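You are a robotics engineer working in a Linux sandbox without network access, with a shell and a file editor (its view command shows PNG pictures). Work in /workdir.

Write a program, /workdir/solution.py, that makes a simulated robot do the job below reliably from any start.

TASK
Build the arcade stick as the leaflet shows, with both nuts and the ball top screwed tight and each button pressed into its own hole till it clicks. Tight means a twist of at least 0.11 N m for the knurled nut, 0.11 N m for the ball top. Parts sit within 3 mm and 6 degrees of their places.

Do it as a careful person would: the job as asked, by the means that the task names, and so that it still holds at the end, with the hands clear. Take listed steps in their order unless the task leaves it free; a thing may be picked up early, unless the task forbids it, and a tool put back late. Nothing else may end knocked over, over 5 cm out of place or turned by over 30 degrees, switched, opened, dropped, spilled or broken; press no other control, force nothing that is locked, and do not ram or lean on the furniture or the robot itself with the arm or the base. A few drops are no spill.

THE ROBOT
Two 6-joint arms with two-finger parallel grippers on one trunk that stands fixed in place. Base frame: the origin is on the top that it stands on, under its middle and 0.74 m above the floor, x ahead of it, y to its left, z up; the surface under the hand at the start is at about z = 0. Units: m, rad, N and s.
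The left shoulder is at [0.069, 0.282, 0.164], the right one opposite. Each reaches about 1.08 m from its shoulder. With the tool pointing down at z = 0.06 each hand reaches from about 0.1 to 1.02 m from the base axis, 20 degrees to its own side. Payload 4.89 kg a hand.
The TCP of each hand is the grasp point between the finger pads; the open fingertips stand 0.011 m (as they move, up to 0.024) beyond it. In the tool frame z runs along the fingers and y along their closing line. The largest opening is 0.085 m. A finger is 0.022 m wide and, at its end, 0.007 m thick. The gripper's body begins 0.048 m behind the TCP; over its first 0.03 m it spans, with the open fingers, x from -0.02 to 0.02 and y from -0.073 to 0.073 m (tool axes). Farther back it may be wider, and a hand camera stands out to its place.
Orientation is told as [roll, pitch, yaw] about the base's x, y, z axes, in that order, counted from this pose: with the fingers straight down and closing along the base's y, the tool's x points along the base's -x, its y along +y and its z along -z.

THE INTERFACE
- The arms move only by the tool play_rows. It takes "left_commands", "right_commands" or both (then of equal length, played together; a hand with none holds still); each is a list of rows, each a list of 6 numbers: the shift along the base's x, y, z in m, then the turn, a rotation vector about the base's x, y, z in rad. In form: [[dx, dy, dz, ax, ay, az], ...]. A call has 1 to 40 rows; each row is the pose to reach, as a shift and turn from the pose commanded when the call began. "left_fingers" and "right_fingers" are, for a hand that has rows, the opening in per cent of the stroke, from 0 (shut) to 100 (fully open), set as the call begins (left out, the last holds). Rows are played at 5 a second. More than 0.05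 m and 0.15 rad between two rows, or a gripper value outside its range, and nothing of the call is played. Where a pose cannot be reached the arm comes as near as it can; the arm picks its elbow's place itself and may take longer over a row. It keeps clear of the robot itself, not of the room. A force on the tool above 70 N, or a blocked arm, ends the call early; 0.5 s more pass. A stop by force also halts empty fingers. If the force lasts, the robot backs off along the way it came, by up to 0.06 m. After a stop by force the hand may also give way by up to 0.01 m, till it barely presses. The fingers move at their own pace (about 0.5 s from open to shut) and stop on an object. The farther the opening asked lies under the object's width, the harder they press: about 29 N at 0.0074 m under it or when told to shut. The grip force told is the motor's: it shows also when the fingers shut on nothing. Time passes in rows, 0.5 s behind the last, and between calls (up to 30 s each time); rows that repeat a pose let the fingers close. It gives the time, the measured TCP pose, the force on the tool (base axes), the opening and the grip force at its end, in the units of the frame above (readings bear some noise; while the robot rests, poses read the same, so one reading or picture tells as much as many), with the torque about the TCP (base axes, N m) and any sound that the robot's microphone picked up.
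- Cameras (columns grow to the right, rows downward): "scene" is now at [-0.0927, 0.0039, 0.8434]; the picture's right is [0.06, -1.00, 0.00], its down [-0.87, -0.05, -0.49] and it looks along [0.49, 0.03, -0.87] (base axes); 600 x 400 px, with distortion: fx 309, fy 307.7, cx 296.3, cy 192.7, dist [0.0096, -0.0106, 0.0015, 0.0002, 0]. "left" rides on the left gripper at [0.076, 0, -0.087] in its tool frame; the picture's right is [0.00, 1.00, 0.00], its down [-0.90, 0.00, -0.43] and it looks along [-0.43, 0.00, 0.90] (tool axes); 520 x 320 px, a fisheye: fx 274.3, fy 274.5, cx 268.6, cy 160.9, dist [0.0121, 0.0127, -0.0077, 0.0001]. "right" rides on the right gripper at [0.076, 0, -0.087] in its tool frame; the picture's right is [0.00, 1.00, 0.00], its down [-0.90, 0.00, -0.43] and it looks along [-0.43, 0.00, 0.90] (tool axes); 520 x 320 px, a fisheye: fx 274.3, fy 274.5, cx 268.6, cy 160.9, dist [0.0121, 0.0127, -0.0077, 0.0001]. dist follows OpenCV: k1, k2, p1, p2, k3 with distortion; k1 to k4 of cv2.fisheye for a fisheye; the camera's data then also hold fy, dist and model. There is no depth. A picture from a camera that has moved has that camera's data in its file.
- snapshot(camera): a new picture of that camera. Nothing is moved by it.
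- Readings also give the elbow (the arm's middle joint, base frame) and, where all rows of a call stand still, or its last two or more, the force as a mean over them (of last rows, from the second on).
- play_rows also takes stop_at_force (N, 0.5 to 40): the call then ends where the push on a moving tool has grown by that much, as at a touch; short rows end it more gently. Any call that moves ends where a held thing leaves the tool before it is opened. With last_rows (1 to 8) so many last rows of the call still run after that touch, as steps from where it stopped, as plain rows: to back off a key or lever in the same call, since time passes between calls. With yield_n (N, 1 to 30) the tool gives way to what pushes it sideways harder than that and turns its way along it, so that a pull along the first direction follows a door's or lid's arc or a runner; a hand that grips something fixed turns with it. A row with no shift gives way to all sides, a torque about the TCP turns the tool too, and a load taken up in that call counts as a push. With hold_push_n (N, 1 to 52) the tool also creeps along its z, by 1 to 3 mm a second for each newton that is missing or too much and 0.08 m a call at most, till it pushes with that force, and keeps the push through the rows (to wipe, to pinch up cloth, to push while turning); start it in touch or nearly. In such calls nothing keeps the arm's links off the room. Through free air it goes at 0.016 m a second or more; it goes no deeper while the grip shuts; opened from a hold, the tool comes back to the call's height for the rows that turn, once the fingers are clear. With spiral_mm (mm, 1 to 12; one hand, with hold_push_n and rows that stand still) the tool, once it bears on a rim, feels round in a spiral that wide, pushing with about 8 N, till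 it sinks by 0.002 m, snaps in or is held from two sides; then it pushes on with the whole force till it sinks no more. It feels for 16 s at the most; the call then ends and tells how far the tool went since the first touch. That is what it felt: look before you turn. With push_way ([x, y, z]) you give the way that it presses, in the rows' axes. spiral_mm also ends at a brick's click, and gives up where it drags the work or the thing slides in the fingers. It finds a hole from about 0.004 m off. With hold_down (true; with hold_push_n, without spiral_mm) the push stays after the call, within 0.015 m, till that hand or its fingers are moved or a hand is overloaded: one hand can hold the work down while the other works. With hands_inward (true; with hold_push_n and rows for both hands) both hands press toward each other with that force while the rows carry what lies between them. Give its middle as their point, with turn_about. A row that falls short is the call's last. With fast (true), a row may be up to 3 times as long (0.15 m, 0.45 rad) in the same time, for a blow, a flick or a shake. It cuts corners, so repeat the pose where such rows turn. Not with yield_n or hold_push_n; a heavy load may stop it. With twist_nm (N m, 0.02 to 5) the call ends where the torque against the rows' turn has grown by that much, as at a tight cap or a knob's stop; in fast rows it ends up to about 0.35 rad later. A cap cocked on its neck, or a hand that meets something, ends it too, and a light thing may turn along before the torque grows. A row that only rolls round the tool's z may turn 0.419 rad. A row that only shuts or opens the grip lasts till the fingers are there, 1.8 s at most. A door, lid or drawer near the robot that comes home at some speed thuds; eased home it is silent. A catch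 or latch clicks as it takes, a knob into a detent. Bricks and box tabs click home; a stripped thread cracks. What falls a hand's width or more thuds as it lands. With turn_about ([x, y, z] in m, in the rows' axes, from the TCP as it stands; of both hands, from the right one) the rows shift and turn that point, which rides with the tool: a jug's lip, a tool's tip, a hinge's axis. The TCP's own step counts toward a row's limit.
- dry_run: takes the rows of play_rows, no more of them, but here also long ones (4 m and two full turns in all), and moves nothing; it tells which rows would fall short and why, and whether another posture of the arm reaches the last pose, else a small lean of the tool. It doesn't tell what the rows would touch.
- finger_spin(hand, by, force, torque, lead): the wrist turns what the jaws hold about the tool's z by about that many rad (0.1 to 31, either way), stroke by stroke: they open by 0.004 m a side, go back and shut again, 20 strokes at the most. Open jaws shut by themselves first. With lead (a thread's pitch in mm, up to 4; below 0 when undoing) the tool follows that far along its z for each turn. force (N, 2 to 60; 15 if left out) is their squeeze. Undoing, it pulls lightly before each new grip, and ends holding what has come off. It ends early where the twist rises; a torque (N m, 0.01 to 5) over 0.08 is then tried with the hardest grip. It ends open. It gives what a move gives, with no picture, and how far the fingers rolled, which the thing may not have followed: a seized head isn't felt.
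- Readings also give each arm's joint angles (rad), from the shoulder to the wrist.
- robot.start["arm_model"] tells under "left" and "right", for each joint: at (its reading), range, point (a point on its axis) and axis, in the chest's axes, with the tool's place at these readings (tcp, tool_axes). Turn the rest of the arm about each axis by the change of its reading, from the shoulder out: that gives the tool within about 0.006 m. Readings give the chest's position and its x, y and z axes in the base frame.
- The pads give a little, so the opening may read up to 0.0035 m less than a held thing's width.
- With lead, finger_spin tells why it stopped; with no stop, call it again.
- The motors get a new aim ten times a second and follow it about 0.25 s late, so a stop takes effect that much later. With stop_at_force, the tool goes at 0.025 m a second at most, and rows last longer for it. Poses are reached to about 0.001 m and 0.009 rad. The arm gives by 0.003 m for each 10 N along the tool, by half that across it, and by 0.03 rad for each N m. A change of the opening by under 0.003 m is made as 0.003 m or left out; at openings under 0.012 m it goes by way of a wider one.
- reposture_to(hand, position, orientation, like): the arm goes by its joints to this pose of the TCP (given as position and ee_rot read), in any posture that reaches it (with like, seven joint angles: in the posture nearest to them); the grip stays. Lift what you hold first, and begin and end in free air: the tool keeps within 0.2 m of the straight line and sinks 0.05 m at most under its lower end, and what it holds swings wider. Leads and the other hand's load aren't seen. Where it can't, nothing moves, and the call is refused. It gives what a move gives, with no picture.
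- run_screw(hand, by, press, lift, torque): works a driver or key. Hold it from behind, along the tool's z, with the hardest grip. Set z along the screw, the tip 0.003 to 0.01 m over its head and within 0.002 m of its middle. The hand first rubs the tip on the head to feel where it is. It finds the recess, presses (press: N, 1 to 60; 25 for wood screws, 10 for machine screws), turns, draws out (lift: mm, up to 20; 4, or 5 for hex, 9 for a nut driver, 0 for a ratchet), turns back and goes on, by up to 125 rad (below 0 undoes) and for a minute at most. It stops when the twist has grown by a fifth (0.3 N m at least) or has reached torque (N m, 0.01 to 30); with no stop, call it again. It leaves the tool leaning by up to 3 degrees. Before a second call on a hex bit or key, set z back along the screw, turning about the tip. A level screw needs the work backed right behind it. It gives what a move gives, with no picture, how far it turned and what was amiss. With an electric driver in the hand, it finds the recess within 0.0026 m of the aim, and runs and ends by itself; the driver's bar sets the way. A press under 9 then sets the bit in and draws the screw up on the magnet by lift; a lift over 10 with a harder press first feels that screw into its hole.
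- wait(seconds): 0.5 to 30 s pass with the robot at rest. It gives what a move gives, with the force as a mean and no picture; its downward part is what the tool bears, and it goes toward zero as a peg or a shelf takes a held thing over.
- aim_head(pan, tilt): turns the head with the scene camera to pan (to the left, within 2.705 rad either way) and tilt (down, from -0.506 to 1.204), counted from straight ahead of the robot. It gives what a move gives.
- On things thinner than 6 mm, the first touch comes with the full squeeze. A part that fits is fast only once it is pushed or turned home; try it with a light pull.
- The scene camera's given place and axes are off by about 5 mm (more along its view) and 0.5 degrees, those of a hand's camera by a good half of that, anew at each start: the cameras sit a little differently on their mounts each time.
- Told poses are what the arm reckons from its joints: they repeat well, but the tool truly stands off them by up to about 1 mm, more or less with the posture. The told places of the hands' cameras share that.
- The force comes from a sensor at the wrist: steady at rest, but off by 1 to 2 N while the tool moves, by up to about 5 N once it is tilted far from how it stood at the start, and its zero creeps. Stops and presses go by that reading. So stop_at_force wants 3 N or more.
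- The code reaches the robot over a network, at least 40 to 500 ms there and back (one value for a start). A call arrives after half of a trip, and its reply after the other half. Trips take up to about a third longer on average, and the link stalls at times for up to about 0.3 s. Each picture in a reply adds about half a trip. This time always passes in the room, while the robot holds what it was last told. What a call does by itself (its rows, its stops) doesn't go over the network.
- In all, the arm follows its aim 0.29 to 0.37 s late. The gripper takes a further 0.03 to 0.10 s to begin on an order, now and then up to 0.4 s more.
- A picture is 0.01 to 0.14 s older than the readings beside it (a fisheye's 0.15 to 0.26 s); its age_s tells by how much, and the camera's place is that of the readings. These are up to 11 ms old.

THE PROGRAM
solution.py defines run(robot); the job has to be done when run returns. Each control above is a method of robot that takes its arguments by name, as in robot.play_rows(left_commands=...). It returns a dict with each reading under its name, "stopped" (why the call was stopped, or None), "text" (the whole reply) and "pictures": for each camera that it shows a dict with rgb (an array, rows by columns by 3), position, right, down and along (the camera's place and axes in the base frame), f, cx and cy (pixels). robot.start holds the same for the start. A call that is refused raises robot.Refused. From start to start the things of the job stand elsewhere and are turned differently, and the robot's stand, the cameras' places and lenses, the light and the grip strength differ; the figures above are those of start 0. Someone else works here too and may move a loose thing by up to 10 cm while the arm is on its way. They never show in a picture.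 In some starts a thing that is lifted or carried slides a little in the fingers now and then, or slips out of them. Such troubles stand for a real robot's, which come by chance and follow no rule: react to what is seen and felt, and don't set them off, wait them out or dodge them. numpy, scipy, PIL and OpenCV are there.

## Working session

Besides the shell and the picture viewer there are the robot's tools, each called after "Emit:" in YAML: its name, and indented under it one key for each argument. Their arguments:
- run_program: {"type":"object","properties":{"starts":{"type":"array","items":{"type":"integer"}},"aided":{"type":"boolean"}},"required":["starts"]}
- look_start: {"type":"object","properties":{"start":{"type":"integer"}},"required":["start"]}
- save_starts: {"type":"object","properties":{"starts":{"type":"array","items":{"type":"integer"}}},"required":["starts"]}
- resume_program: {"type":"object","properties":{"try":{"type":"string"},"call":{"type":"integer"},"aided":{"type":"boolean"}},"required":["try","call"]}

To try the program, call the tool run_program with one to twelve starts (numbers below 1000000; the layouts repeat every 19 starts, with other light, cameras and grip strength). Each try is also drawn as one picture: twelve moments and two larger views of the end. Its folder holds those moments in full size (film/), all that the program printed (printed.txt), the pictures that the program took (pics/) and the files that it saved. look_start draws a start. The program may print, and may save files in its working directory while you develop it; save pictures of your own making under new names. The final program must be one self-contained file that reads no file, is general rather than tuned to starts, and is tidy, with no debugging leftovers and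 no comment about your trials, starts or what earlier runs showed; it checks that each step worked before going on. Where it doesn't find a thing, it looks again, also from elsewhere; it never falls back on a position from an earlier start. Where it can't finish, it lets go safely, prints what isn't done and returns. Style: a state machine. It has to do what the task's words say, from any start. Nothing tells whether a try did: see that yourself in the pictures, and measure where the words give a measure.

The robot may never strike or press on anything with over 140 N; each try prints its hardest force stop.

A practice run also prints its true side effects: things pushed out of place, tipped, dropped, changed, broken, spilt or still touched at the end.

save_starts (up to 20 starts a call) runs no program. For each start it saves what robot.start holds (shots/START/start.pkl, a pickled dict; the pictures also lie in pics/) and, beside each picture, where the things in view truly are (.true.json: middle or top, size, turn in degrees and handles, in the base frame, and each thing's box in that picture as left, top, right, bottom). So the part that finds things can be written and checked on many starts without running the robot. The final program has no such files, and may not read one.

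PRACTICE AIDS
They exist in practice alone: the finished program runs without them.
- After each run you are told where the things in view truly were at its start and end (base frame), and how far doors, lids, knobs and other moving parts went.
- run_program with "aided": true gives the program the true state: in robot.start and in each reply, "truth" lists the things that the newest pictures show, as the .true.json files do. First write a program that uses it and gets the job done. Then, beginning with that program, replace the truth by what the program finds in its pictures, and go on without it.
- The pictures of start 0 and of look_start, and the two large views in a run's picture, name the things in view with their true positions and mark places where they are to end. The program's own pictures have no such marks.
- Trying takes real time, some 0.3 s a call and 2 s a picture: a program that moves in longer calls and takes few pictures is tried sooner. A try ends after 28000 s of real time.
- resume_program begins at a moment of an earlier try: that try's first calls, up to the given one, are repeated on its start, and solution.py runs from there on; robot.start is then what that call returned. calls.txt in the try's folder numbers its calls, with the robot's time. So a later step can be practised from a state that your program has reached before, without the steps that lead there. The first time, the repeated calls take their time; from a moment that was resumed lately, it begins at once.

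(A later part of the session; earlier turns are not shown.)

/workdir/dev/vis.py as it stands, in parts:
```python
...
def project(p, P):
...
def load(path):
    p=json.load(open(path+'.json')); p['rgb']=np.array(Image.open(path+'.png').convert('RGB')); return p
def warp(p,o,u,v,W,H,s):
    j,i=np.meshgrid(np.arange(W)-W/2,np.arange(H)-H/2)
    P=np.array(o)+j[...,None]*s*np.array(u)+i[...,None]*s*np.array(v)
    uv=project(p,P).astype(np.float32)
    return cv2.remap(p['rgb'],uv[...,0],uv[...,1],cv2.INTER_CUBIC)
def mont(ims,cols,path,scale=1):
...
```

```bash
cd /workdir; cat dev/s4_arm.py dev/devjob.py dev/e3.py; cat dev/vis.py dev/last.sh
```

```text
# ---------------------------------------------------------------- an arm

UPPER_ARM, FOREARM, WRIST_OFFSET, WRIST_LINK, HAND_LENGTH = 0.425, 0.392, 0.134, 0.100, 0.242
ROLL_LIMIT = 2.9


class Arm:
    """One arm, with the pose that it was last told and its camera's measured mounting."""

    def __init__(self, job, hand):
        self.job, self.hand, self.side = job, hand, SIDE[hand]
        self.shoulder = np.array(job.reply["chest position"]) + job.reply["arm_model"][hand]["point"][0]
        self.mount = np.zeros(6)
        self.sync()

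    def read(self, name):
        return np.array(self.job.reply[f"{self.hand}_{name}"], float)

    @property
    def position(self):
        return self.read("position")

    @property
    def attitude(self):
        return Rotation.from_euler("xyz", self.read("ee_rot")).as_matrix()

    @property
    def width(self):
        return float(self.read("width"))

    def sync(self, share=1.0):
        """Moves the reckoned commanded pose toward the measured one."""
        if share == 1.0:
            self.aim, self.aim_attitude = self.position, self.attitude
        else:
            self.aim = self.aim + share * (self.position - self.aim)
            self.aim_attitude = turn(share * turn_vector(self.attitude @ self.aim_attitude.T)) @ self.aim_attitude

    # -- kinematics

    def wrist_frame(self, position, back):
        """The wrist's middle, the arm's plane and the axis from which the hand's roll is counted."""
        wrist = position + HAND_LENGTH * back
        out = (wrist - self.shoulder)[:2]
        pan = math.atan2(out[1], out[0]) + self.side * math.asin(min(1.0, WRIST_OFFSET / np.linalg.norm(out)))
        return wrist, pan, unit(np.cross(heading(pan + math.pi / 2), back))

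    def roll(self, position, attitude):
        zero = self.wrist_frame(position, attitude[:, 2])[2]
        return math.atan2(np.cross(zero, attitude[:, 0]) @ attitude[:, 2], zero @ attitude[:, 0])

    def rolled(self, position, back, roll):
        ahead = turn(back * roll) @ self.wrist_frame(position, back)[2]
        return np.stack([ahead, np.cross(back, ahead), back], 1)

    def links(self, position, attitude):
        """Points along the forearm and the wrist, or None where the arm cannot take the pose."""
        wrist, pan, zero = self.wrist_frame(position, attitude[:, 2])
        across = heading(pan + math.pi / 2)
        knuckle = wrist - WRIST_LINK * zero
        reach, rise = (knuckle - self.shoulder) @ heading(pan), knuckle[2] - self.shoulder[2]
        span = math.hypot(reach, rise)
        if (not 0.14 < span < 0.80 or abs(attitude[:, 2] @ across) > 0.93
                or np.linalg.norm((wrist - self.shoulder)[:2]) < 0.2):
            return None
        lift = math.atan2(rise, reach) + math.acos((UPPER_ARM ** 2 + span ** 2 - FOREARM ** 2) / (2 * UPPER_ARM * span))
        elbow = self.shoulder + UPPER_ARM * (math.cos(lift) * heading(pan) + math.sin(lift) * UP)
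        end = knuckle + self.side * WRIST_OFFSET * across
        return np.array([elbow, (elbow + end) / 2, end, knuckle, wrist, wrist - 0.08 * attitude[:, 2]])

    def line(self, position, attitude, step=0.04, start=None):
        """Poses along a straight line; the hand rolls the way that keeps its wrist in range."""
        first, first_attitude = start or (self.aim, self.aim_attitude)
        rolls = self.roll(first, first_attitude), self.roll(position, attitude)
        count = max(1, math.ceil(np.linalg.norm(position - first) / step))
        if np.linalg.norm(turn_vector(attitude @ first_attitude.T)) < 0.03 and abs(rolls[1] - rolls[0]) < 2.0:
            return [(first + (position - first) * k / count, attitude) for k in range(1, count + 1)]
        while True:
            poses = [(first, first_attitude)]
            for share in np.arange(1, count + 1) / count:
                place = first + (position - first) * share
                back = unit(first_attitude[:, 2] * (1 - share) + attitude[:, 2] * share)
                poses.append((place, self.rolled(place, back, rolls[0] * (1 - share) + rolls[1] * share)))
            most = max(np.linalg.norm(turn_vector(b[1] @ a[1].T)) for a, b in zip(poses, poses[1:]))
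            if most < 0.14 or count > 120:
                return poses[1:]
            count = max(count + 1, math.ceil(count * most / 0.135))

    # -- moves

    def rows(self, poses):
        """The poses as shifts and turns from the commanded one, the turns growing on past a half turn."""
        rows, last = [], np.zeros(3)
        for position, attitude in poses:
            twist = turn_vector(attitude @ self.aim_attitude.T)
            last = min(twist, twist - 2 * math.pi * unit(twist), key=lambda v: np.linalg.norm(v - last))
            rows.append([float(v) for v in (*(position - self.aim), *last)])
        return rows

    def can(self, poses):
        poses = poses[::-1][::math.ceil(len(poses) / 20)][::-1]
        try:
            reply = self.job.robot.dry_run(**{f"{self.hand}_commands": self.rows(poses)})
        except self.job.robot.Refused:
            return False
        self.why = reply["text"]
        return "fall short" not in reply["text"]

    def play(self, poses, opening=None, **options):
        if opening is not None:
            options[f"{self.hand}_fingers"] = float(np.clip(100 * opening / STROKE, 0, 100))
        self.job.call("play_rows", **{f"{self.hand}_commands": self.rows(poses)}, **options)
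        self.aim, self.aim_attitude = poses[-1]

    def follow(self, poses, opening=None, rest=1):
        """Moves through free air, and checks that the hand arrives."""
        poses = poses + poses[-1:] * rest
        size = math.ceil(len(poses) / math.ceil(len(poses) / 22))
        for first in range(0, len(poses), size):
            self.play(poses[first:first + size], opening)
            miss = max(np.linalg.norm(self.position - self.aim) / 0.001,
                       np.linalg.norm(turn_vector(self.attitude @ self.aim_attitude.T)) / 0.008)
            if self.job.reply["stopped"] or miss > 5:
                self.sync()
                raise Trouble(f"the {self.hand} arm stopped short ({self.job.reply['stopped']})")
        self.sync(1.0 if miss > 1 else 0.3)

    def move(self, position=None, attitude=None, opening=None, step=0.04, rest=1):
        position = self.aim if position is None else np.asarray(position, float)
        attitude = self.aim_attitude if attitude is None else attitude
        self.follow(self.line(position, attitude, step), opening, rest)

    def look(self):
        self.job.call("snapshot", camera=self.hand)
        return View(self.job.reply["pictures"][self.hand], self.mount)

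import pickle
class DevJob:
    def __init__(self, robot):
        self.robot = robot; self.reply = dict(robot.start)
        self.arms = {h: Arm(self, h) for h in HANDS}
    def call(self, name, **kw):
        self.reply = {**self.reply, 'stopped': None, **getattr(self.robot, name)(**kw)}
        return self.reply
    def show(self, a, tag=''):
        l = self.reply; h = a.hand
        extra = [x for x in l['text'].split('\n') if not x.startswith(('left', 'right', 'chest', 'head', 'time', 'stops so', 'truth'))]
        print(tag, 't', l['time'], 'p', l[h+'_position'], 'r', l[h+'_ee_rot'], 'F', l[h+'_contact_force'], 'T', l[h+'_ft_torque'], 'w', l[h+'_width'], 'g', l[h+'_grip_force'], extra)
    def truth(self, name, k=0):
        return [t for t in self.reply['truth'] if name in t['name']][k]
    def snap(self, a, name):
        v = a.look(); pickle.dump((v.picture, a.mount, a.position, a.attitude, a.width), open(name + '.pkl', 'wb')); return v
def pitched(yaw, pitch): return yawed(yaw) @ turn([0, pitch, 0])
def run(robot):
    j = DevJob(robot); L, R = j.arms['left'], j.arms['right']
    known = {}
    def note():
        k = 0
        for t in j.reply['truth']:
            n = t['name']
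            if 'nut' in n: n += str(k); k += 1
            if n in known and np.linalg.norm(np.array(known[n]['centre']) - t['centre']) > 0.003 and 'nut' not in n: print('MOVED', j.reply['time'], n, known[n]['centre'], t['centre'])
            known[n] = t
    data = []
    def snap(A, tag):
        v = A.look(); note(); data.append(dict(tag=tag, hand=A.hand, pic=v.picture, pos=A.position, att=A.attitude, w=A.width, truth=j.reply['truth']))
    note()
    for A in (L, R): A.move([0.40, 0.28 * A.side, 0.28])
    j.call('snapshot', camera='scene'); note(); data.append(dict(tag='scene', pic=j.reply['pictures']['scene'], truth=j.reply['truth']))
    c = np.array(known['arcade stick case']['centre']); tray = np.array(known['arcade stick leaflet']['centre']) - [0.255, 0, 0]
    for A in (L, R): A.move([0.42, tray[1] + 0.33 * A.side, 0.26])
    for A in (L, R):
        s = A.side
        for yaw, z, pit in ((0, 0.14, 0.4), (1.0, 0.13, 0), (-0.6, 0.11, 0), (-2.2, 0.13, 0)):
            A.move(at_height(c, z) + (0.01 + 0.05 * pit) * heading(yaw * s), pitched(yaw * s, pit), rest=2); snap(A, 'cal')
        for x, y, pit in ((-0.06, 0.14, 0.35), (0.12, 0.14, 0.2), (0.12, 0.34, 0.1), (-0.02, 0.36, 0.35), (-0.06, 0.33, 0.8)):
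            p = at_height(tray + [x, y * s, 0], 0.2); att = pitched(0, pit)
            if A.can(A.line(p, att)): A.move(p, att, rest=2); snap(A, 'survey')
            else: print('no survey', A.hand, x, y, A.why[:100])
        home = np.array([0.42, tray[1] + 0.33 * s, 0.2])
        A.move(home, np.eye(3))
        names = [n for n in known if any(k in n for k in (('lever', 'nut', 'cover', 'ball', 'washer') if s > 0 else ('white', 'start', 'red')))]
        for n in names:
            p = np.array(known[n]['centre']); out = math.atan2(*(p - A.shoulder)[1::-1]); done = False; tries = 0
            A.move(at_height(A.aim, 0.17))
            for pit in (0, 0.3, 0.55, 0.8, 1.0):
                for yaw in ([0] if pit == 0 else [out * 0.5, out, 0, -s * 0.7, out + math.pi]):
                    att = pitched(yaw, -pit if yaw == out + math.pi else pit)
                    lk = A.links(p, att)
                    if lk is None or abs(A.roll(p, att)) > ROLL_LIMIT or lk[:, 1].min() < tray[1] - 0.53: continue
                    hi = p + att[:, 2] * 0.15; tries += 1
                    if A.can(A.line(hi, att) + A.line(p + att[:, 2] * 0.015, att, start=(hi, att))): done = True; break
                if done: break
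            if pit or not done: print(n, p, 'pit', pit, 'yaw', round(yaw, 2), 'out', round(out, 2), done, tries)
            if not done: continue
            A.move(hi, att, rest=0)
            if pit == 0: A.move(at_height(p, 0.105) + [0.045, 0, 0], rest=2); snap(A, 'top ' + n)
            A.move(p + att[:, 2] * 0.075, rest=2); snap(A, 'pre ' + n)
            if 'ball' in n:
                for yaw in (-1.9, 1.9):
                    try: A.move(at_height(p, 0.12), yawed(yaw), rest=2); snap(A, 'side ' + n)
                    except Trouble as e: print(e)
                A.move(hi, att, rest=0)
            elif pit: A.move(hi, att, rest=0)
        A.move(at_height(A.aim, 0.17)); A.move(home + [0, 0, 0.06], np.eye(3))
    pickle.dump(data, open('data.pkl', 'wb'))
import numpy as np, cv2, pickle, json
from PIL import Image
def project(p, P):
    P=np.asarray(P,float); d=P-np.array(p['position'])
    x=d@np.array(p['right']); y=d@np.array(p['down']); z=d@np.array(p['along'])
    k=p['dist']
    if p['model']=='fisheye':
        r=np.hypot(x,y); th=np.arctan2(r,z); t2=th*th
        td=th*(1+t2*(k[0]+t2*(k[1]+t2*(k[2]+t2*k[3]))))
        s=td/np.maximum(r,1e-12); a=x*s; b=y*s
    else:
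        a=x/z;b=y/z;r2=a*a+b*b; f=1+r2*(k[0]+r2*(k[1]+r2*k[4]))
        a,b=a*f+2*k[2]*a*b+k[3]*(r2+2*a*a), b*f+k[2]*(r2+2*b*b)+2*k[3]*a*b
    return np.stack([p['f']*a+p['cx'],p['fy']*b+p['cy']],-1)
def load(path):
    p=json.load(open(path+'.json')); p['rgb']=np.array(Image.open(path+'.png').convert('RGB')); return p
def warp(p,o,u,v,W,H,s):
    j,i=np.meshgrid(np.arange(W)-W/2,np.arange(H)-H/2)
    P=np.array(o)+j[...,None]*s*np.array(u)+i[...,None]*s*np.array(v)
    uv=project(p,P).astype(np.float32)
    return cv2.remap(p['rgb'],uv[...,0],uv[...,1],cv2.INTER_CUBIC)
def mont(ims,cols,path,scale=1):
    ims=[cv2.resize(i,None,fx=scale,fy=scale,interpolation=cv2.INTER_CUBIC) if scale!=1 else i for i in ims]
    h=max(i.shape[0] for i in ims); w=max(i.shape[1] for i in ims)
    rows=(len(ims)+cols-1)//cols
    M=np.zeros((rows*h,cols*w,3),np.uint8)
    for k,i in enumerate(ims):
        if i.ndim==2: i=np.dstack([i]*3)
        M[(k//cols)*h:(k//cols)*h+i.shape[0],(k%cols)*w:(k%cols)*w+i.shape[1]]=i
    Image.fromarray(M).save(path)
from scipy.spatial.transform import Rotation as Rot
def rays(p,uv):
    uv=np.asarray(uv,float)
    a=(uv[...,0]-p['cx'])/p['f']; b=(uv[...,1]-p['cy'])/p['fy']; td=np.hypot(a,b); th=td.copy(); k=p['dist']
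    for _ in range(8):
        t2=th*th; th=td/(1+t2*(k[0]+t2*(k[1]+t2*(k[2]+t2*k[3]))))
    s=np.sin(th)/np.maximum(td,1e-9)
    return np.stack([a*s,b*s,np.cos(th)],-1)
def axes(p): return np.stack([p['right'],p['down'],p['along']],1)
def corr(p,c):
    q=dict(p); A=axes(p); A=Rot.from_matrix(A).as_matrix(); q['position']=np.array(p['position'])+A@c[:3]; A=A@Rot.from_rotvec(c[3:]).as_matrix()
    q['right'],q['down'],q['along']=A.T; return q
def grid(im,s,step=0.005,cx=None,cy=None):
    im=im.copy(); H,W=im.shape[:2]; n=step/s; ov=im.copy()
    for k in range(-40,41):
        col=(255,255,0) if k==0 else ((0,255,255) if k%2==0 else (0,160,255))
        x=int(round(W/2+k*n)); y=int(round(H/2+k*n))
        cv2.line(ov,(x,0),(x,H),col,1); cv2.line(ov,(0,y),(W,y),col,1)
    return cv2.addWeighted(im,0.72,ov,0.28,0)
cat $(ls -d /workdir/runs/* | tail -1)/printed.txt
```

```bash
cd /workdir; cat runs/008_start11/printed.txt runs/008_start18/printed.txt; python3 -c "
import pickle
d=pickle.load(open('runs/008_start11/data.pkl','rb'))
for i,x in enumerate(d): print(i,x['tag'],x.get('hand'),x.get('pos'))
for t in d[0]['truth']: print(t)
"; ls shots/0 shots/0/pics
```

```text
knurled nut1 [0.195 0.314 0.008] pit 0.3 yaw -0.67 out -0.67 True 2
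red arcade button [ 0.149 -0.232  0.014] pit 0.3 yaw 0.56 out 1.13 True 1
shaft cover [0.206 0.249 0.02 ] pit 0.3 yaw -0.43 out -0.86 True 1
red arcade button [ 0.202 -0.338  0.019] pit 0.3 yaw 0.52 out 0.52 True 2
white arcade button [ 0.15  -0.51   0.014] pit 0.55 yaw -0.39 out -0.78 True 1
0 scene None None
1 cal left [ 3.998e-01 -3.000e-04  1.405e-01]
2 cal left [0.3757 0.0084 0.1296]
3 cal left [ 0.3786 -0.0055  0.11  ]
4 cal left [ 0.3643 -0.0084  0.1303]
5 survey left [0.3095 0.14   0.1995]
6 survey left [0.4905 0.1398 0.1996]
7 survey left [0.4898 0.3401 0.2001]
8 survey left [0.3504 0.3596 0.2003]
9 survey left [0.3102 0.3304 0.2008]
10 top lever unit left [0.4646 0.2007 0.1046]
11 pre lever unit left [0.4196 0.2    0.1156]
12 top shaft cover left [0.3512 0.2495 0.1048]
13 pre shaft cover left [0.3056 0.2488 0.0951]
14 top dust washer left [0.4247 0.3001 0.1048]
15 pre dust washer left [0.3808 0.2995 0.0932]
16 top knurled nut0 left [0.3898 0.2261 0.1045]
17 pre knurled nut0 left [0.3452 0.2267 0.087 ]
18 pre knurled nut1 left [0.2124 0.3006 0.0796]
19 top ball top left [0.5219 0.3418 0.1053]
20 pre ball top left [0.477  0.3425 0.0965]
21 side ball top left [0.4771 0.3423 0.1199]
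22 side ball top left [0.4772 0.3423 0.1196]
23 cal right [ 0.4    -0.0004  0.1399]
24 cal right [ 0.376  -0.0084  0.1298]
25 cal right [0.378  0.0056 0.1097]
26 cal right [0.3641 0.0078 0.1304]
27 survey right [ 0.3098 -0.1399  0.2004]
28 survey right [ 0.4903 -0.1396  0.1997]
29 survey right [ 0.4901 -0.3398  0.2   ]
30 survey right [ 0.35   -0.3601  0.2002]
31 survey right [ 0.3102 -0.3306  0.2003]
32 top small start button right [ 0.5394 -0.0509  0.1045]
33 pre small start button right [ 0.4943 -0.051   0.0944]
34 pre red arcade button right [ 0.1678 -0.2201  0.086 ]
35 top white arcade button right [ 0.3811 -0.3297  0.1048]
36 pre white arcade button right [ 0.3362 -0.3303  0.0935]
{'name': 'arcade stick case', 'centre': [0.37, 0.0, 0.034], 'size': [0.26, 0.17, 0.057], 'yaw': -90.0, 'tilt': 0, 'foot_top_z': [0.005, 0.062]}
{'name': 'lever unit', 'centre': [0.42, 0.2, 0.041], 'size': [0.056, 0.1, 0.073], 'yaw': -90.0, 'tilt': 0, 'foot_top_z': [0.005, 0.078]}
{'name': 'shaft cover', 'centre': [0.306, 0.249, 0.02], 'size': [0.012, 0.012, 0.03], 'yaw': -24.0, 'tilt': 0, 'foot_top_z': [0.005, 0.036]}
{'name': 'dust washer', 'centre': [0.38, 0.3, 0.018], 'size': [0.037, 0.037, 0.002], 'yaw': -90.0, 'tilt': 0, 'foot_top_z': [0.017, 0.019]}
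{'name': 'knurled nut', 'centre': [0.345, 0.226, 0.012], 'size': [0.015, 0.015, 0.013], 'yaw': -64.0, 'tilt': 0, 'foot_top_z': [0.005, 0.018]}
{'name': 'knurled nut', 'centre': [0.195, 0.314, 0.008], 'size': [0.015, 0.015, 0.013], 'yaw': -104.0, 'tilt': 90, 'foot_top_z': [-0.003, 0.019]}
{'name': 'ball top', 'centre': [0.477, 0.342, 0.022], 'size': [0.035, 0.035, 0.032], 'yaw': 150.0, 'tilt': 82, 'foot_top_z': [-0.005, 0.049]}
{'name': 'small start button', 'centre': [0.494, -0.051, 0.019], 'size': [0.027, 0.027, 0.028], 'yaw': -24.0, 'tilt': 0, 'foot_top_z': [0.005, 0.033]}
{'name': 'green arcade button', 'centre': [0.459, -0.294, 0.019], 'size': [0.033, 0.033, 0.028], 'yaw': -25.0, 'tilt': 0, 'foot_top_z': [0.005, 0.033]}
{'name': 'yellow arcade button', 'centre': [0.382, -0.169, 0.019], 'size': [0.033, 0.033, 0.028], 'yaw': 163.0, 'tilt': 0, 'foot_top_z': [0.005, 0.033]}
{'name': 'red arcade button', 'centre': [0.149, -0.232, 0.014], 'size': [0.033, 0.033, 0.028], 'yaw': -120.0, 'tilt': 0, 'foot_top_z': [0.0, 0.028]}
{'name': 'white arcade button', 'centre': [0.336, -0.33, 0.019], 'size': [0.033, 0.033, 0.028], 'yaw': 115.0, 'tilt': 0, 'foot_top_z': [0.005, 0.033]}
{'name': 'blue arcade button', 'centre': [0.295, -0.185, 0.019], 'size': [0.033, 0.033, 0.028], 'yaw': -90.0, 'tilt': 0, 'foot_top_z': [0.005, 0.033]}
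{'name': 'orange arcade button', 'centre': [0.37, -0.249, 0.019], 'size': [0.033, 0.033, 0.028], 'yaw': -90.0, 'tilt': 0, 'foot_top_z': [0.005, 0.033]}
{'name': 'microfibre cloth', 'centre': [0.453, 0.472, 0.019], 'corners': [[0.343, 0.473, 0.01], [0.483, 0.392, 0.001], [0.596, 0.472, 0.001], [0.443, 0.539, 0.001]], 'top_z': 0.054, 'own_corners': [[0.443, 0.539, 0.001], [0.343, 0.473, 0.01], [0.379, 0.451, 0.049], [0.596, 0.472, 0.001]], 'lies_open': 0.28}
{'name': 'grey job tray', 'centre': [0.37, 0.0, 0.011], 'size': [0.72, 0.3, 0.022], 'yaw': -90.0, 'tilt': 0, 'foot_top_z': [0.0, 0.022]}
shots/0:
pics
start.pkl

shots/0/pics:
000_left.json
000_left.png
000_left.true.json
000_right.json
000_right.png
000_right.true.json
000_scene.json
000_scene.png
000_scene.true.json
```

```bash
cd /workdir; mkdir -p tmp; python3 -c "
import pickle,sys
sys.path.insert(0,'dev')
from vis import *
d=pickle.load(open('runs/008_start11/data.pkl','rb'))
mont([d[i]['pic']['rgb'] for i in (5,6,7,8,9,27,28,29,30,31)]+[d[0]['pic']['rgb'][:320,40:560]],3,'tmp/a.png')
mont([d[i]['pic']['rgb'] for i in (10,11,12,13,14,15,16,17,18,19,20,21)],3,'tmp/b.png')
"
```

```text
(no output)
```

View /workdir/tmp/a.png

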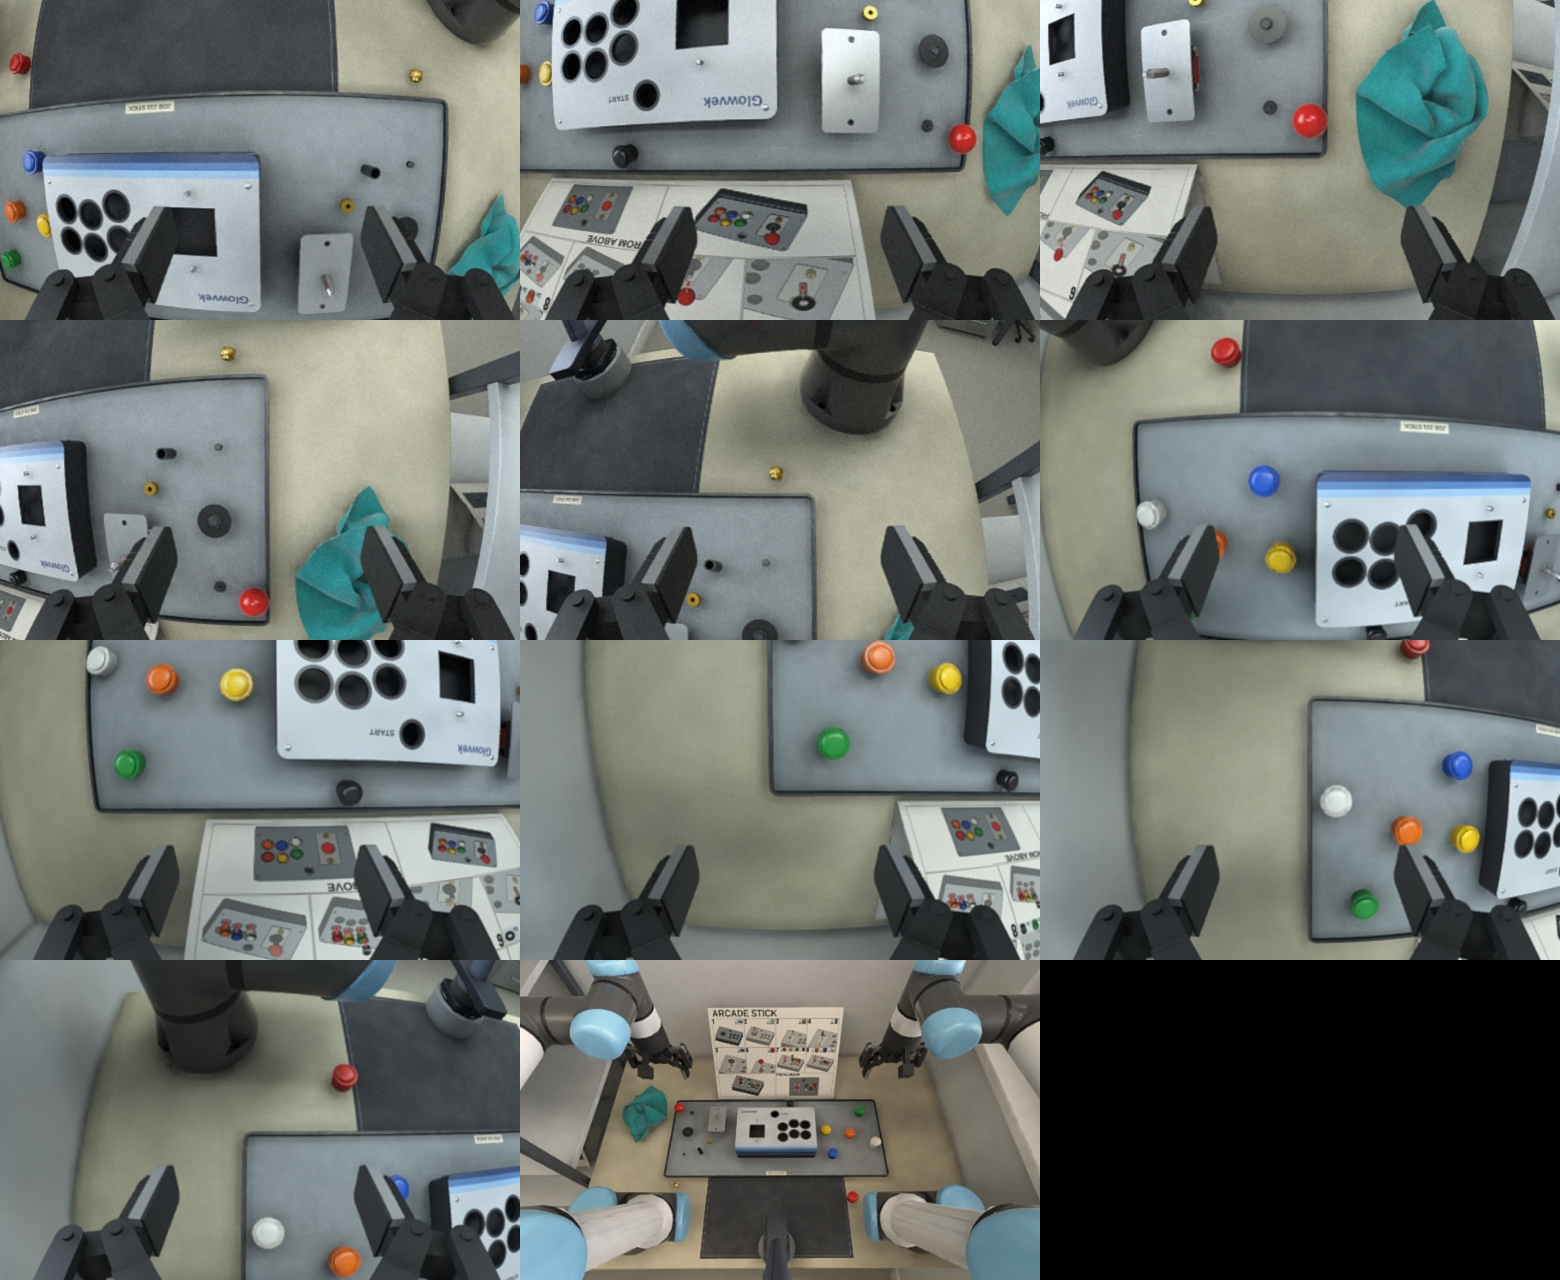

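View /workdir/tmp/b.png

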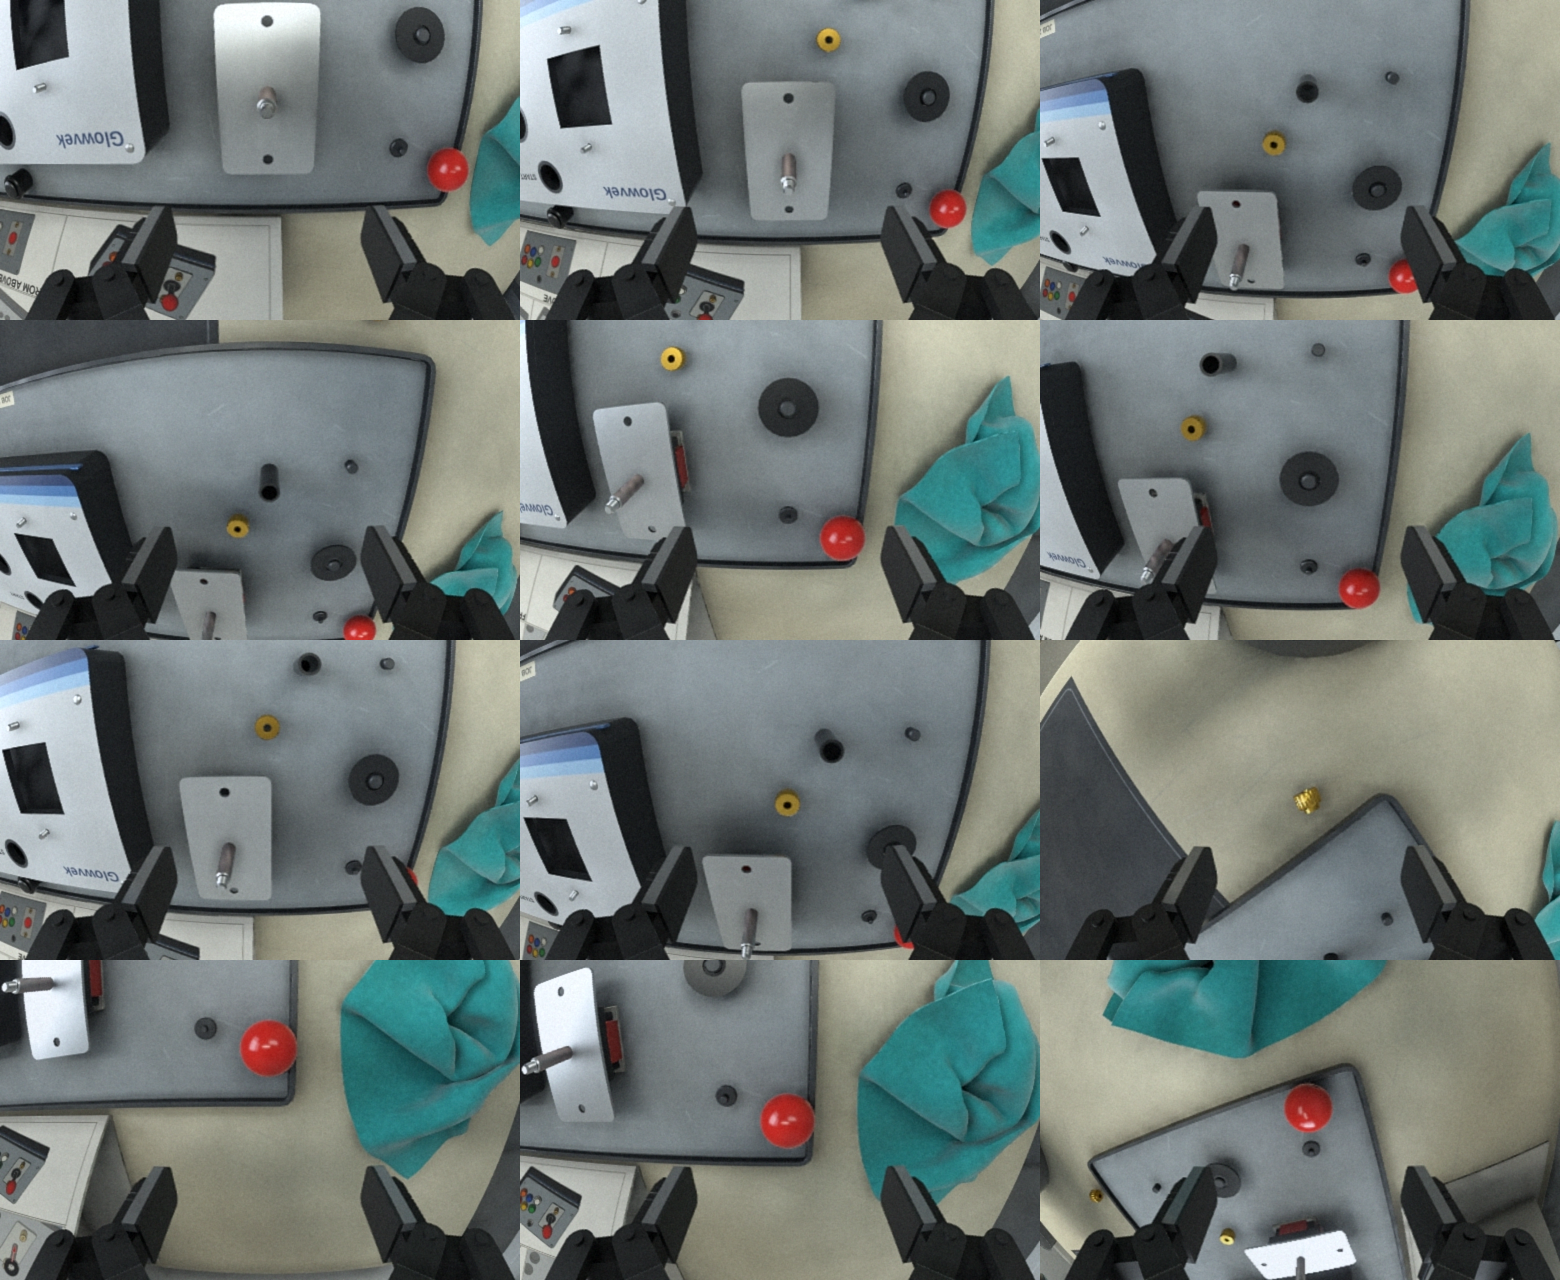

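```bash
cd /workdir; cat > dev/zoom.py <<'E'
import pickle,sys
sys.path.insert(0,'/workdir/dev')
from vis import *
def crop(p,c,size=0.06,n=240):
    c=np.array(c); d=c-np.array(p['position']); d/=np.linalg.norm(d)
    u=np.cross([0,0,1.0],-d) if abs(d[2])<0.98 else np.array(p['right']); u=u-d*(u@d); u/=np.linalg.norm(u); v=np.cross(d,u)
    return warp(p,c,u,v,n,n,size/n)
E
python3 -c "
import sys; sys.path.insert(0,'dev')
from zoom import *
d=pickle.load(open('runs/008_start11/data.pkl','rb'))
ims=[]
for c in ([0.477, 0.342, 0.022],[0.195, 0.314, 0.008],[0.345, 0.226, 0.012]):
  n=0
  for i,x in enumerate(d):
    if x.get('hand')=='left':
        u=project(x['pic'],c)
        if 10<u[0]<510 and 10<u[1]<200 and n<(12 if c[0]>.4 else 6):
            n+=1
            im=crop(x['pic'],c,0.06 if c[0]>.4 else 0.035); cv2.putText(im,str(i),(5,20),0,0.6,(255,255,0),2); ims.append(im)
mont(ims,6,'tmp/a.png')
"
```

```text
(no output)
```

View /workdir/tmp/a.png

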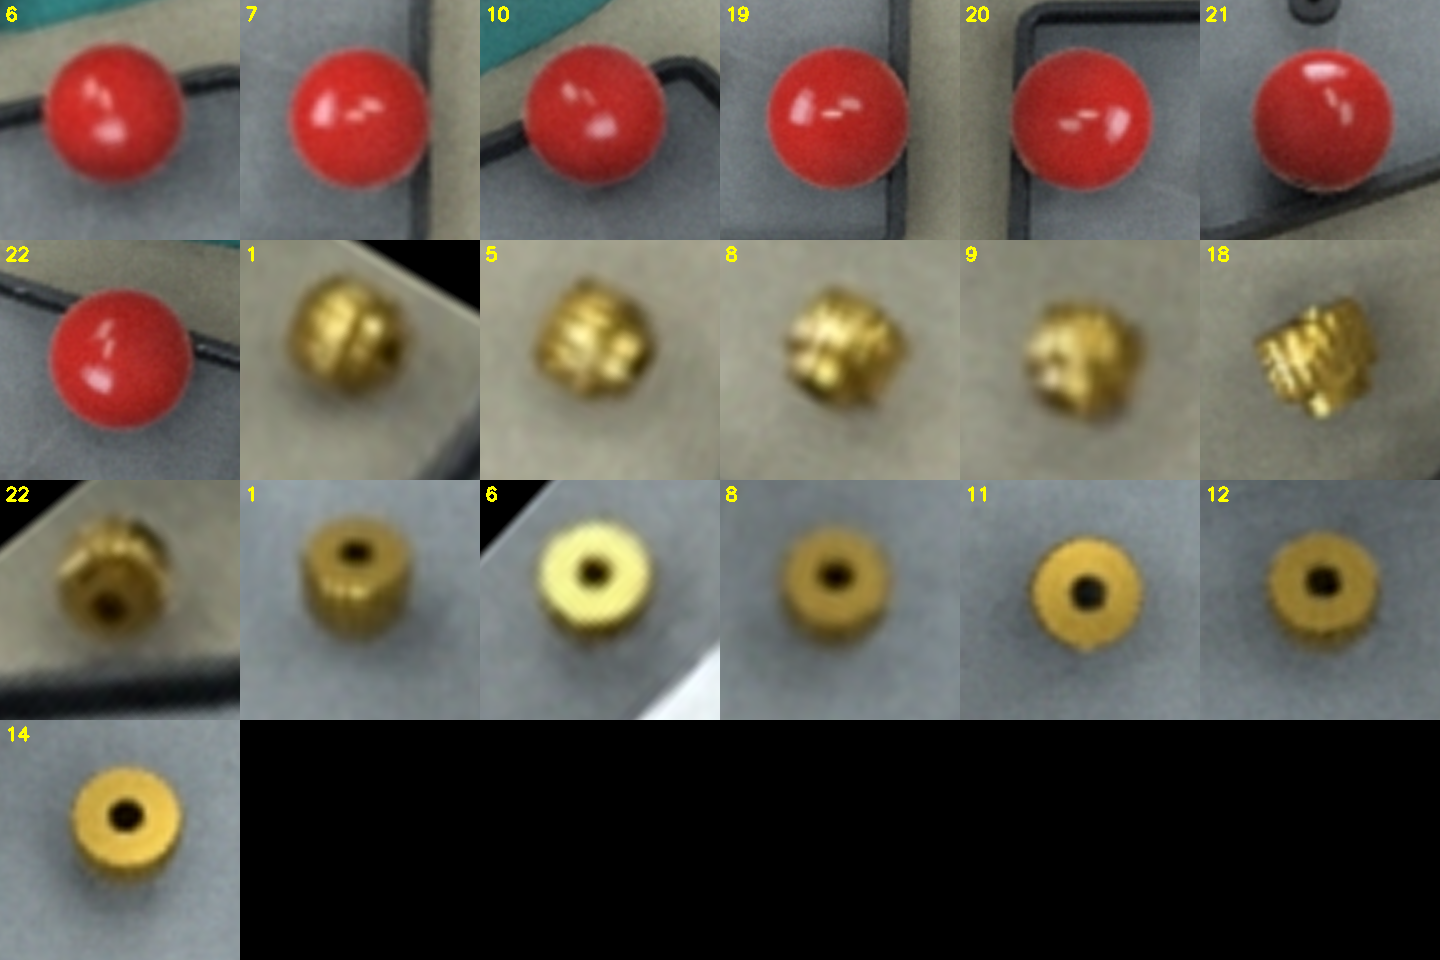

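```bash
cd /workdir; python3 -c "
import json
for s in range(19):
    T={}
    for c in ('scene','left','right'):
        j=json.load(open(f'shots/{s}/pics/000_{c}.true.json'))
        for t in (j if isinstance(j,list) else j.get('things',j)):
            if 'nut' in t['name']: T[t['name']+str(t['centre'])]=t
            else: T[t['name']]=t
    tr=T['grey job tray']; b=T.get('ball top'); l=T['lever unit']; c=T['arcade stick case']
    f=lambda t: '%4d %4d %3d'%(round(1000*(t['centre'][0]-tr['centre'][0])),round(1000*(t['centre'][1]-tr['centre'][1])),round(1000*t['centre'][2]))
    print(s,tr['centre'][:2],tr['yaw'],'| ball',b and (f(b),b['yaw'],b['tilt'],b['foot_top_z']),'| lever',f(l),l['yaw'],'| case',f(c),c['yaw'])
"; ls runs/007_start0 runs/007_start0/pics | head -50
```

```text
runs/007_start0:
ball0.pkl
ball1.pkl
ball2.pkl
ball3.pkl
ball4.pkl
calls.txt
cover0.pkl
cover1.pkl
cover2.pkl
cover3.pkl
cover4.pkl
film
film.png
nut0.pkl
nut1.pkl
pics
printed.txt
solution.py
washer0.pkl
washer1.pkl
washer2.pkl
washer3.pkl
washer4.pkl
yellow0.pkl
yellow1.pkl
yellow2.pkl
yellow3.pkl
yellow4.pkl

runs/007_start0/pics:
066_left.json
066_left.png
069_left.json
069_left.png
074_left.json
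074_left.png
077_left.json
077_left.png
090_left.json
090_left.png
094_left.json
094_left.png
097_left.json
097_left.png
100_left.json
100_left.png
103_left.json
103_left.png
106_left.jsonTraceback (most recent call last):
  File "<string>", line 10, in <module>
    tr=T['grey job tray']; b=T.get('ball top'); l=T['lever unit']; c=T['arcade stick case']
       ~^^^^^^^^^^^^^^^^^
KeyError: 'grey job tray'
```

```bash
cd /workdir; python3 -c "
import json
for s in range(19):
    T={}
    for c in ('scene','left','right'):
        j=json.load(open(f'shots/{s}/pics/000_{c}.true.json'))
        for t in (j if isinstance(j,list) else j.get('things',j)):
            if 'nut' in t['name']: T[t['name']+str(t['centre'])]=t
            else: T[t['name']]=t
    tr=[t for n,t in T.items() if 'leaflet' in n][0]; tr=dict(centre=[tr['centre'][0]-.255,tr['centre'][1]]); b=T.get('ball top'); l=T['lever unit']; c=T['arcade stick case']
    f=lambda t: '%4d %4d %3d'%(round(1000*(t['centre'][0]-tr['centre'][0])),round(1000*(t['centre'][1]-tr['centre'][1])),round(1000*t['centre'][2]))
    print(s,[round(v,3) for v in tr['centre']],'| ball',b and (f(b),b['yaw'],b['tilt'],b['foot_top_z']),'| lever',f(l),l['yaw'],'| case',f(c),c['yaw'])
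"
python3 -c "
import sys; sys.path.insert(0,'dev')
from zoom import *
ims=[pickle.load(open(f'runs/007_start0/{n}{i}.pkl','rb'))[0]['rgb'] for n in ('ball','cover','washer') for i in range(1,5)]
mont(ims,4,'tmp/a.png',0.75)
"
```

```text
0 [0.37, 0.0] | ball ('  65  313  21', -19.0, 0, [0.005, 0.038]) | lever   60  214  41 72.0 | case   -7    0  34 -91.0
1 [0.37, 0.05] | ball (' 117  319  21', -14.0, 0, [0.005, 0.038]) | lever   50  200  41 -90.0 | case    0    0  34 -90.0
2 [0.32, 0.0] | ball (' 125  298  21', 146.0, 0, [0.005, 0.038]) | lever   47  175  41 92.0 | case    0    0  34 -90.0
3 [0.37, -0.05] | ball (' -55  291  22', -99.0, 66, [-0.007, 0.051]) | lever   50  200  41 -90.0 | case  -11   70  34 -180.0
4 [0.37, -0.1] | ball ('  -3  437  17', 5.0, 99, [-0.007, 0.04]) | lever   50  200  41 -90.0 | case   -8    2  34 -177.0
5 [0.37, -0.05] | ball (' 198  350  17', 46.0, 120, [-0.01, 0.043]) | lever   50  200  41 -90.0 | case    0    0  34 -90.0
6 [0.37, -0.05] | ball ('  60  292  22', 87.0, 120, [-0.005, 0.048]) | lever   90  197  41 3.0 | case    0    0  34 -90.0
7 [0.37, 0.0] | ball (' 108  341  21', 23.0, 0, [0.005, 0.038]) | lever   99  218  41 176.0 | case    0    0  34 -90.0
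8 [0.32, -0.05] | ball (' 120  324  21', -27.0, 0, [0.005, 0.038]) | lever    3  217  41 0.0 | case    0    0  34 -90.0
9 [0.37, -0.1] | ball ('  94  340  21', 105.0, 0, [0.005, 0.038]) | lever   85  221  41 5.0 | case    0    0  34 -90.0
10 [0.37, -0.05] | ball (' 225  389  17', -68.0, 99, [-0.007, 0.04]) | lever   50  200  41 -90.0 | case    0    0  34 -90.0
11 [0.37, 0.0] | ball (' 107  342  22', 150.0, 82, [-0.005, 0.049]) | lever   50  200  41 -90.0 | case    0    0  34 -90.0
12 [0.37, 0.0] | ball (' 200  319  17', -135.0, 145, [-0.011, 0.044]) | lever   57  174  41 93.0 | case    0    0  34 -90.0
13 [0.37, -0.05] | ball (' 117  386  17', -3.0, 93, [-0.005, 0.039]) | lever   50  200  41 -90.0 | case    5   28  34 8.0
14 [0.37, 0.0] | ball (' 113  359  27', 127.0, 0, [0.011, 0.044]) | lever   50  200  41 -90.0 | case    0    0  34 -90.0
15 [0.37, -0.05] | ball (' 130  283  22', -27.0, 120, [-0.008, 0.051]) | lever   68  190  41 89.0 | case    0    0  34 -90.0
16 [0.37, -0.05] | ball ('  78  282  21', -136.0, 0, [0.005, 0.038]) | lever  -27  220  41 -81.0 | case   21   18  34 -97.0
17 [0.37, -0.05] | ball (' 115  298  21', -23.0, 0, [0.005, 0.038]) | lever    5  205  41 -77.0 | case    0    0  34 -90.0
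18 [0.32, -0.1] | ball (' 110  326  21', 8.0, 0, [0.005, 0.038]) | lever   15  201  41 -31.0 | case    0    0  34 -90.0
```

View /workdir/tmp/a.png

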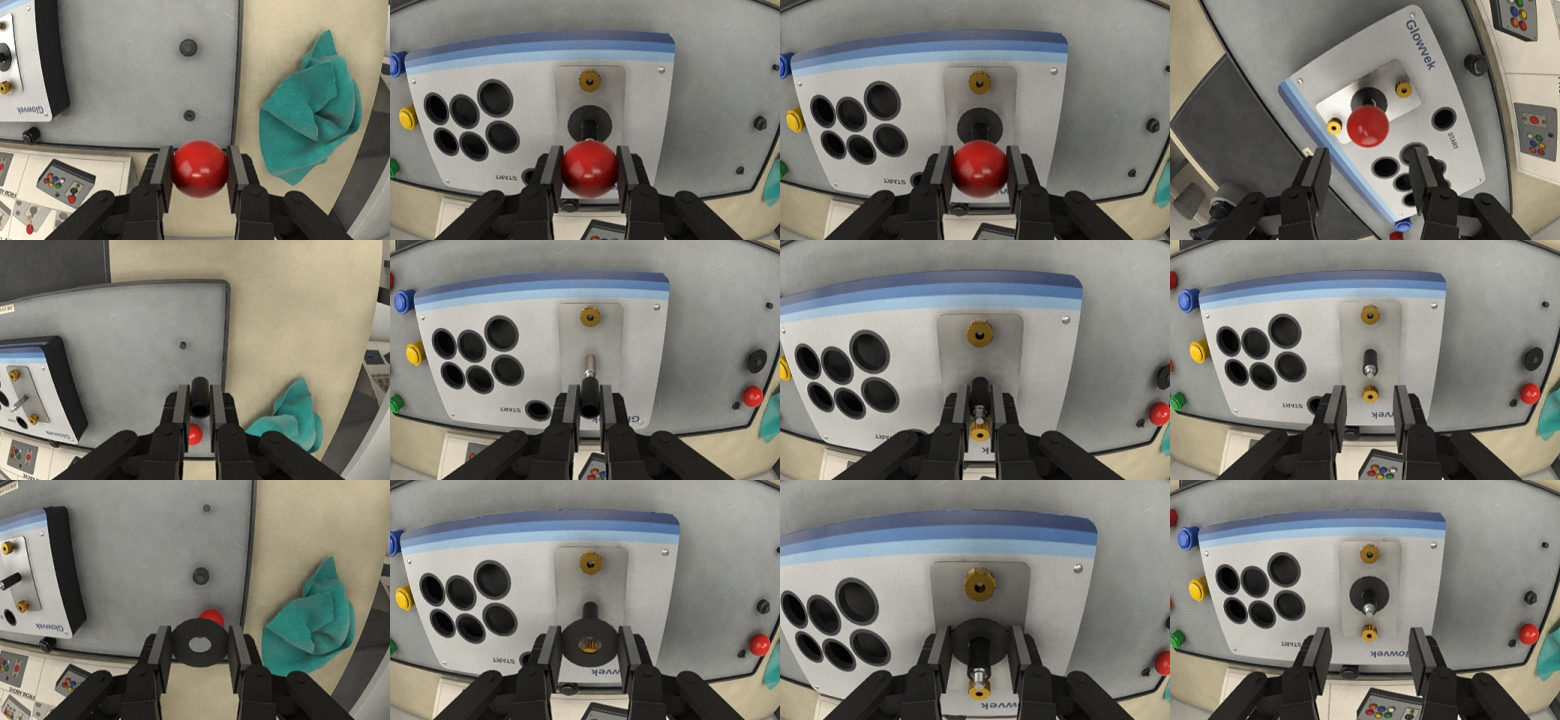

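```bash
cd /workdir; python3 -c "
import sys; sys.path.insert(0,'dev')
from zoom import *
ims=[load(f'shots/{s}/pics/000_scene')['rgb'] for s in (1,4)]
d=pickle.load(open('runs/008_start11/data.pkl','rb')); e=pickle.load(open('runs/008_start18/data.pkl','rb'))
mont(ims+[d[0]['pic']['rgb'],e[0]['pic']['rgb']],2,'tmp/a.png',1.4)
"
```

```text
(no output)
```

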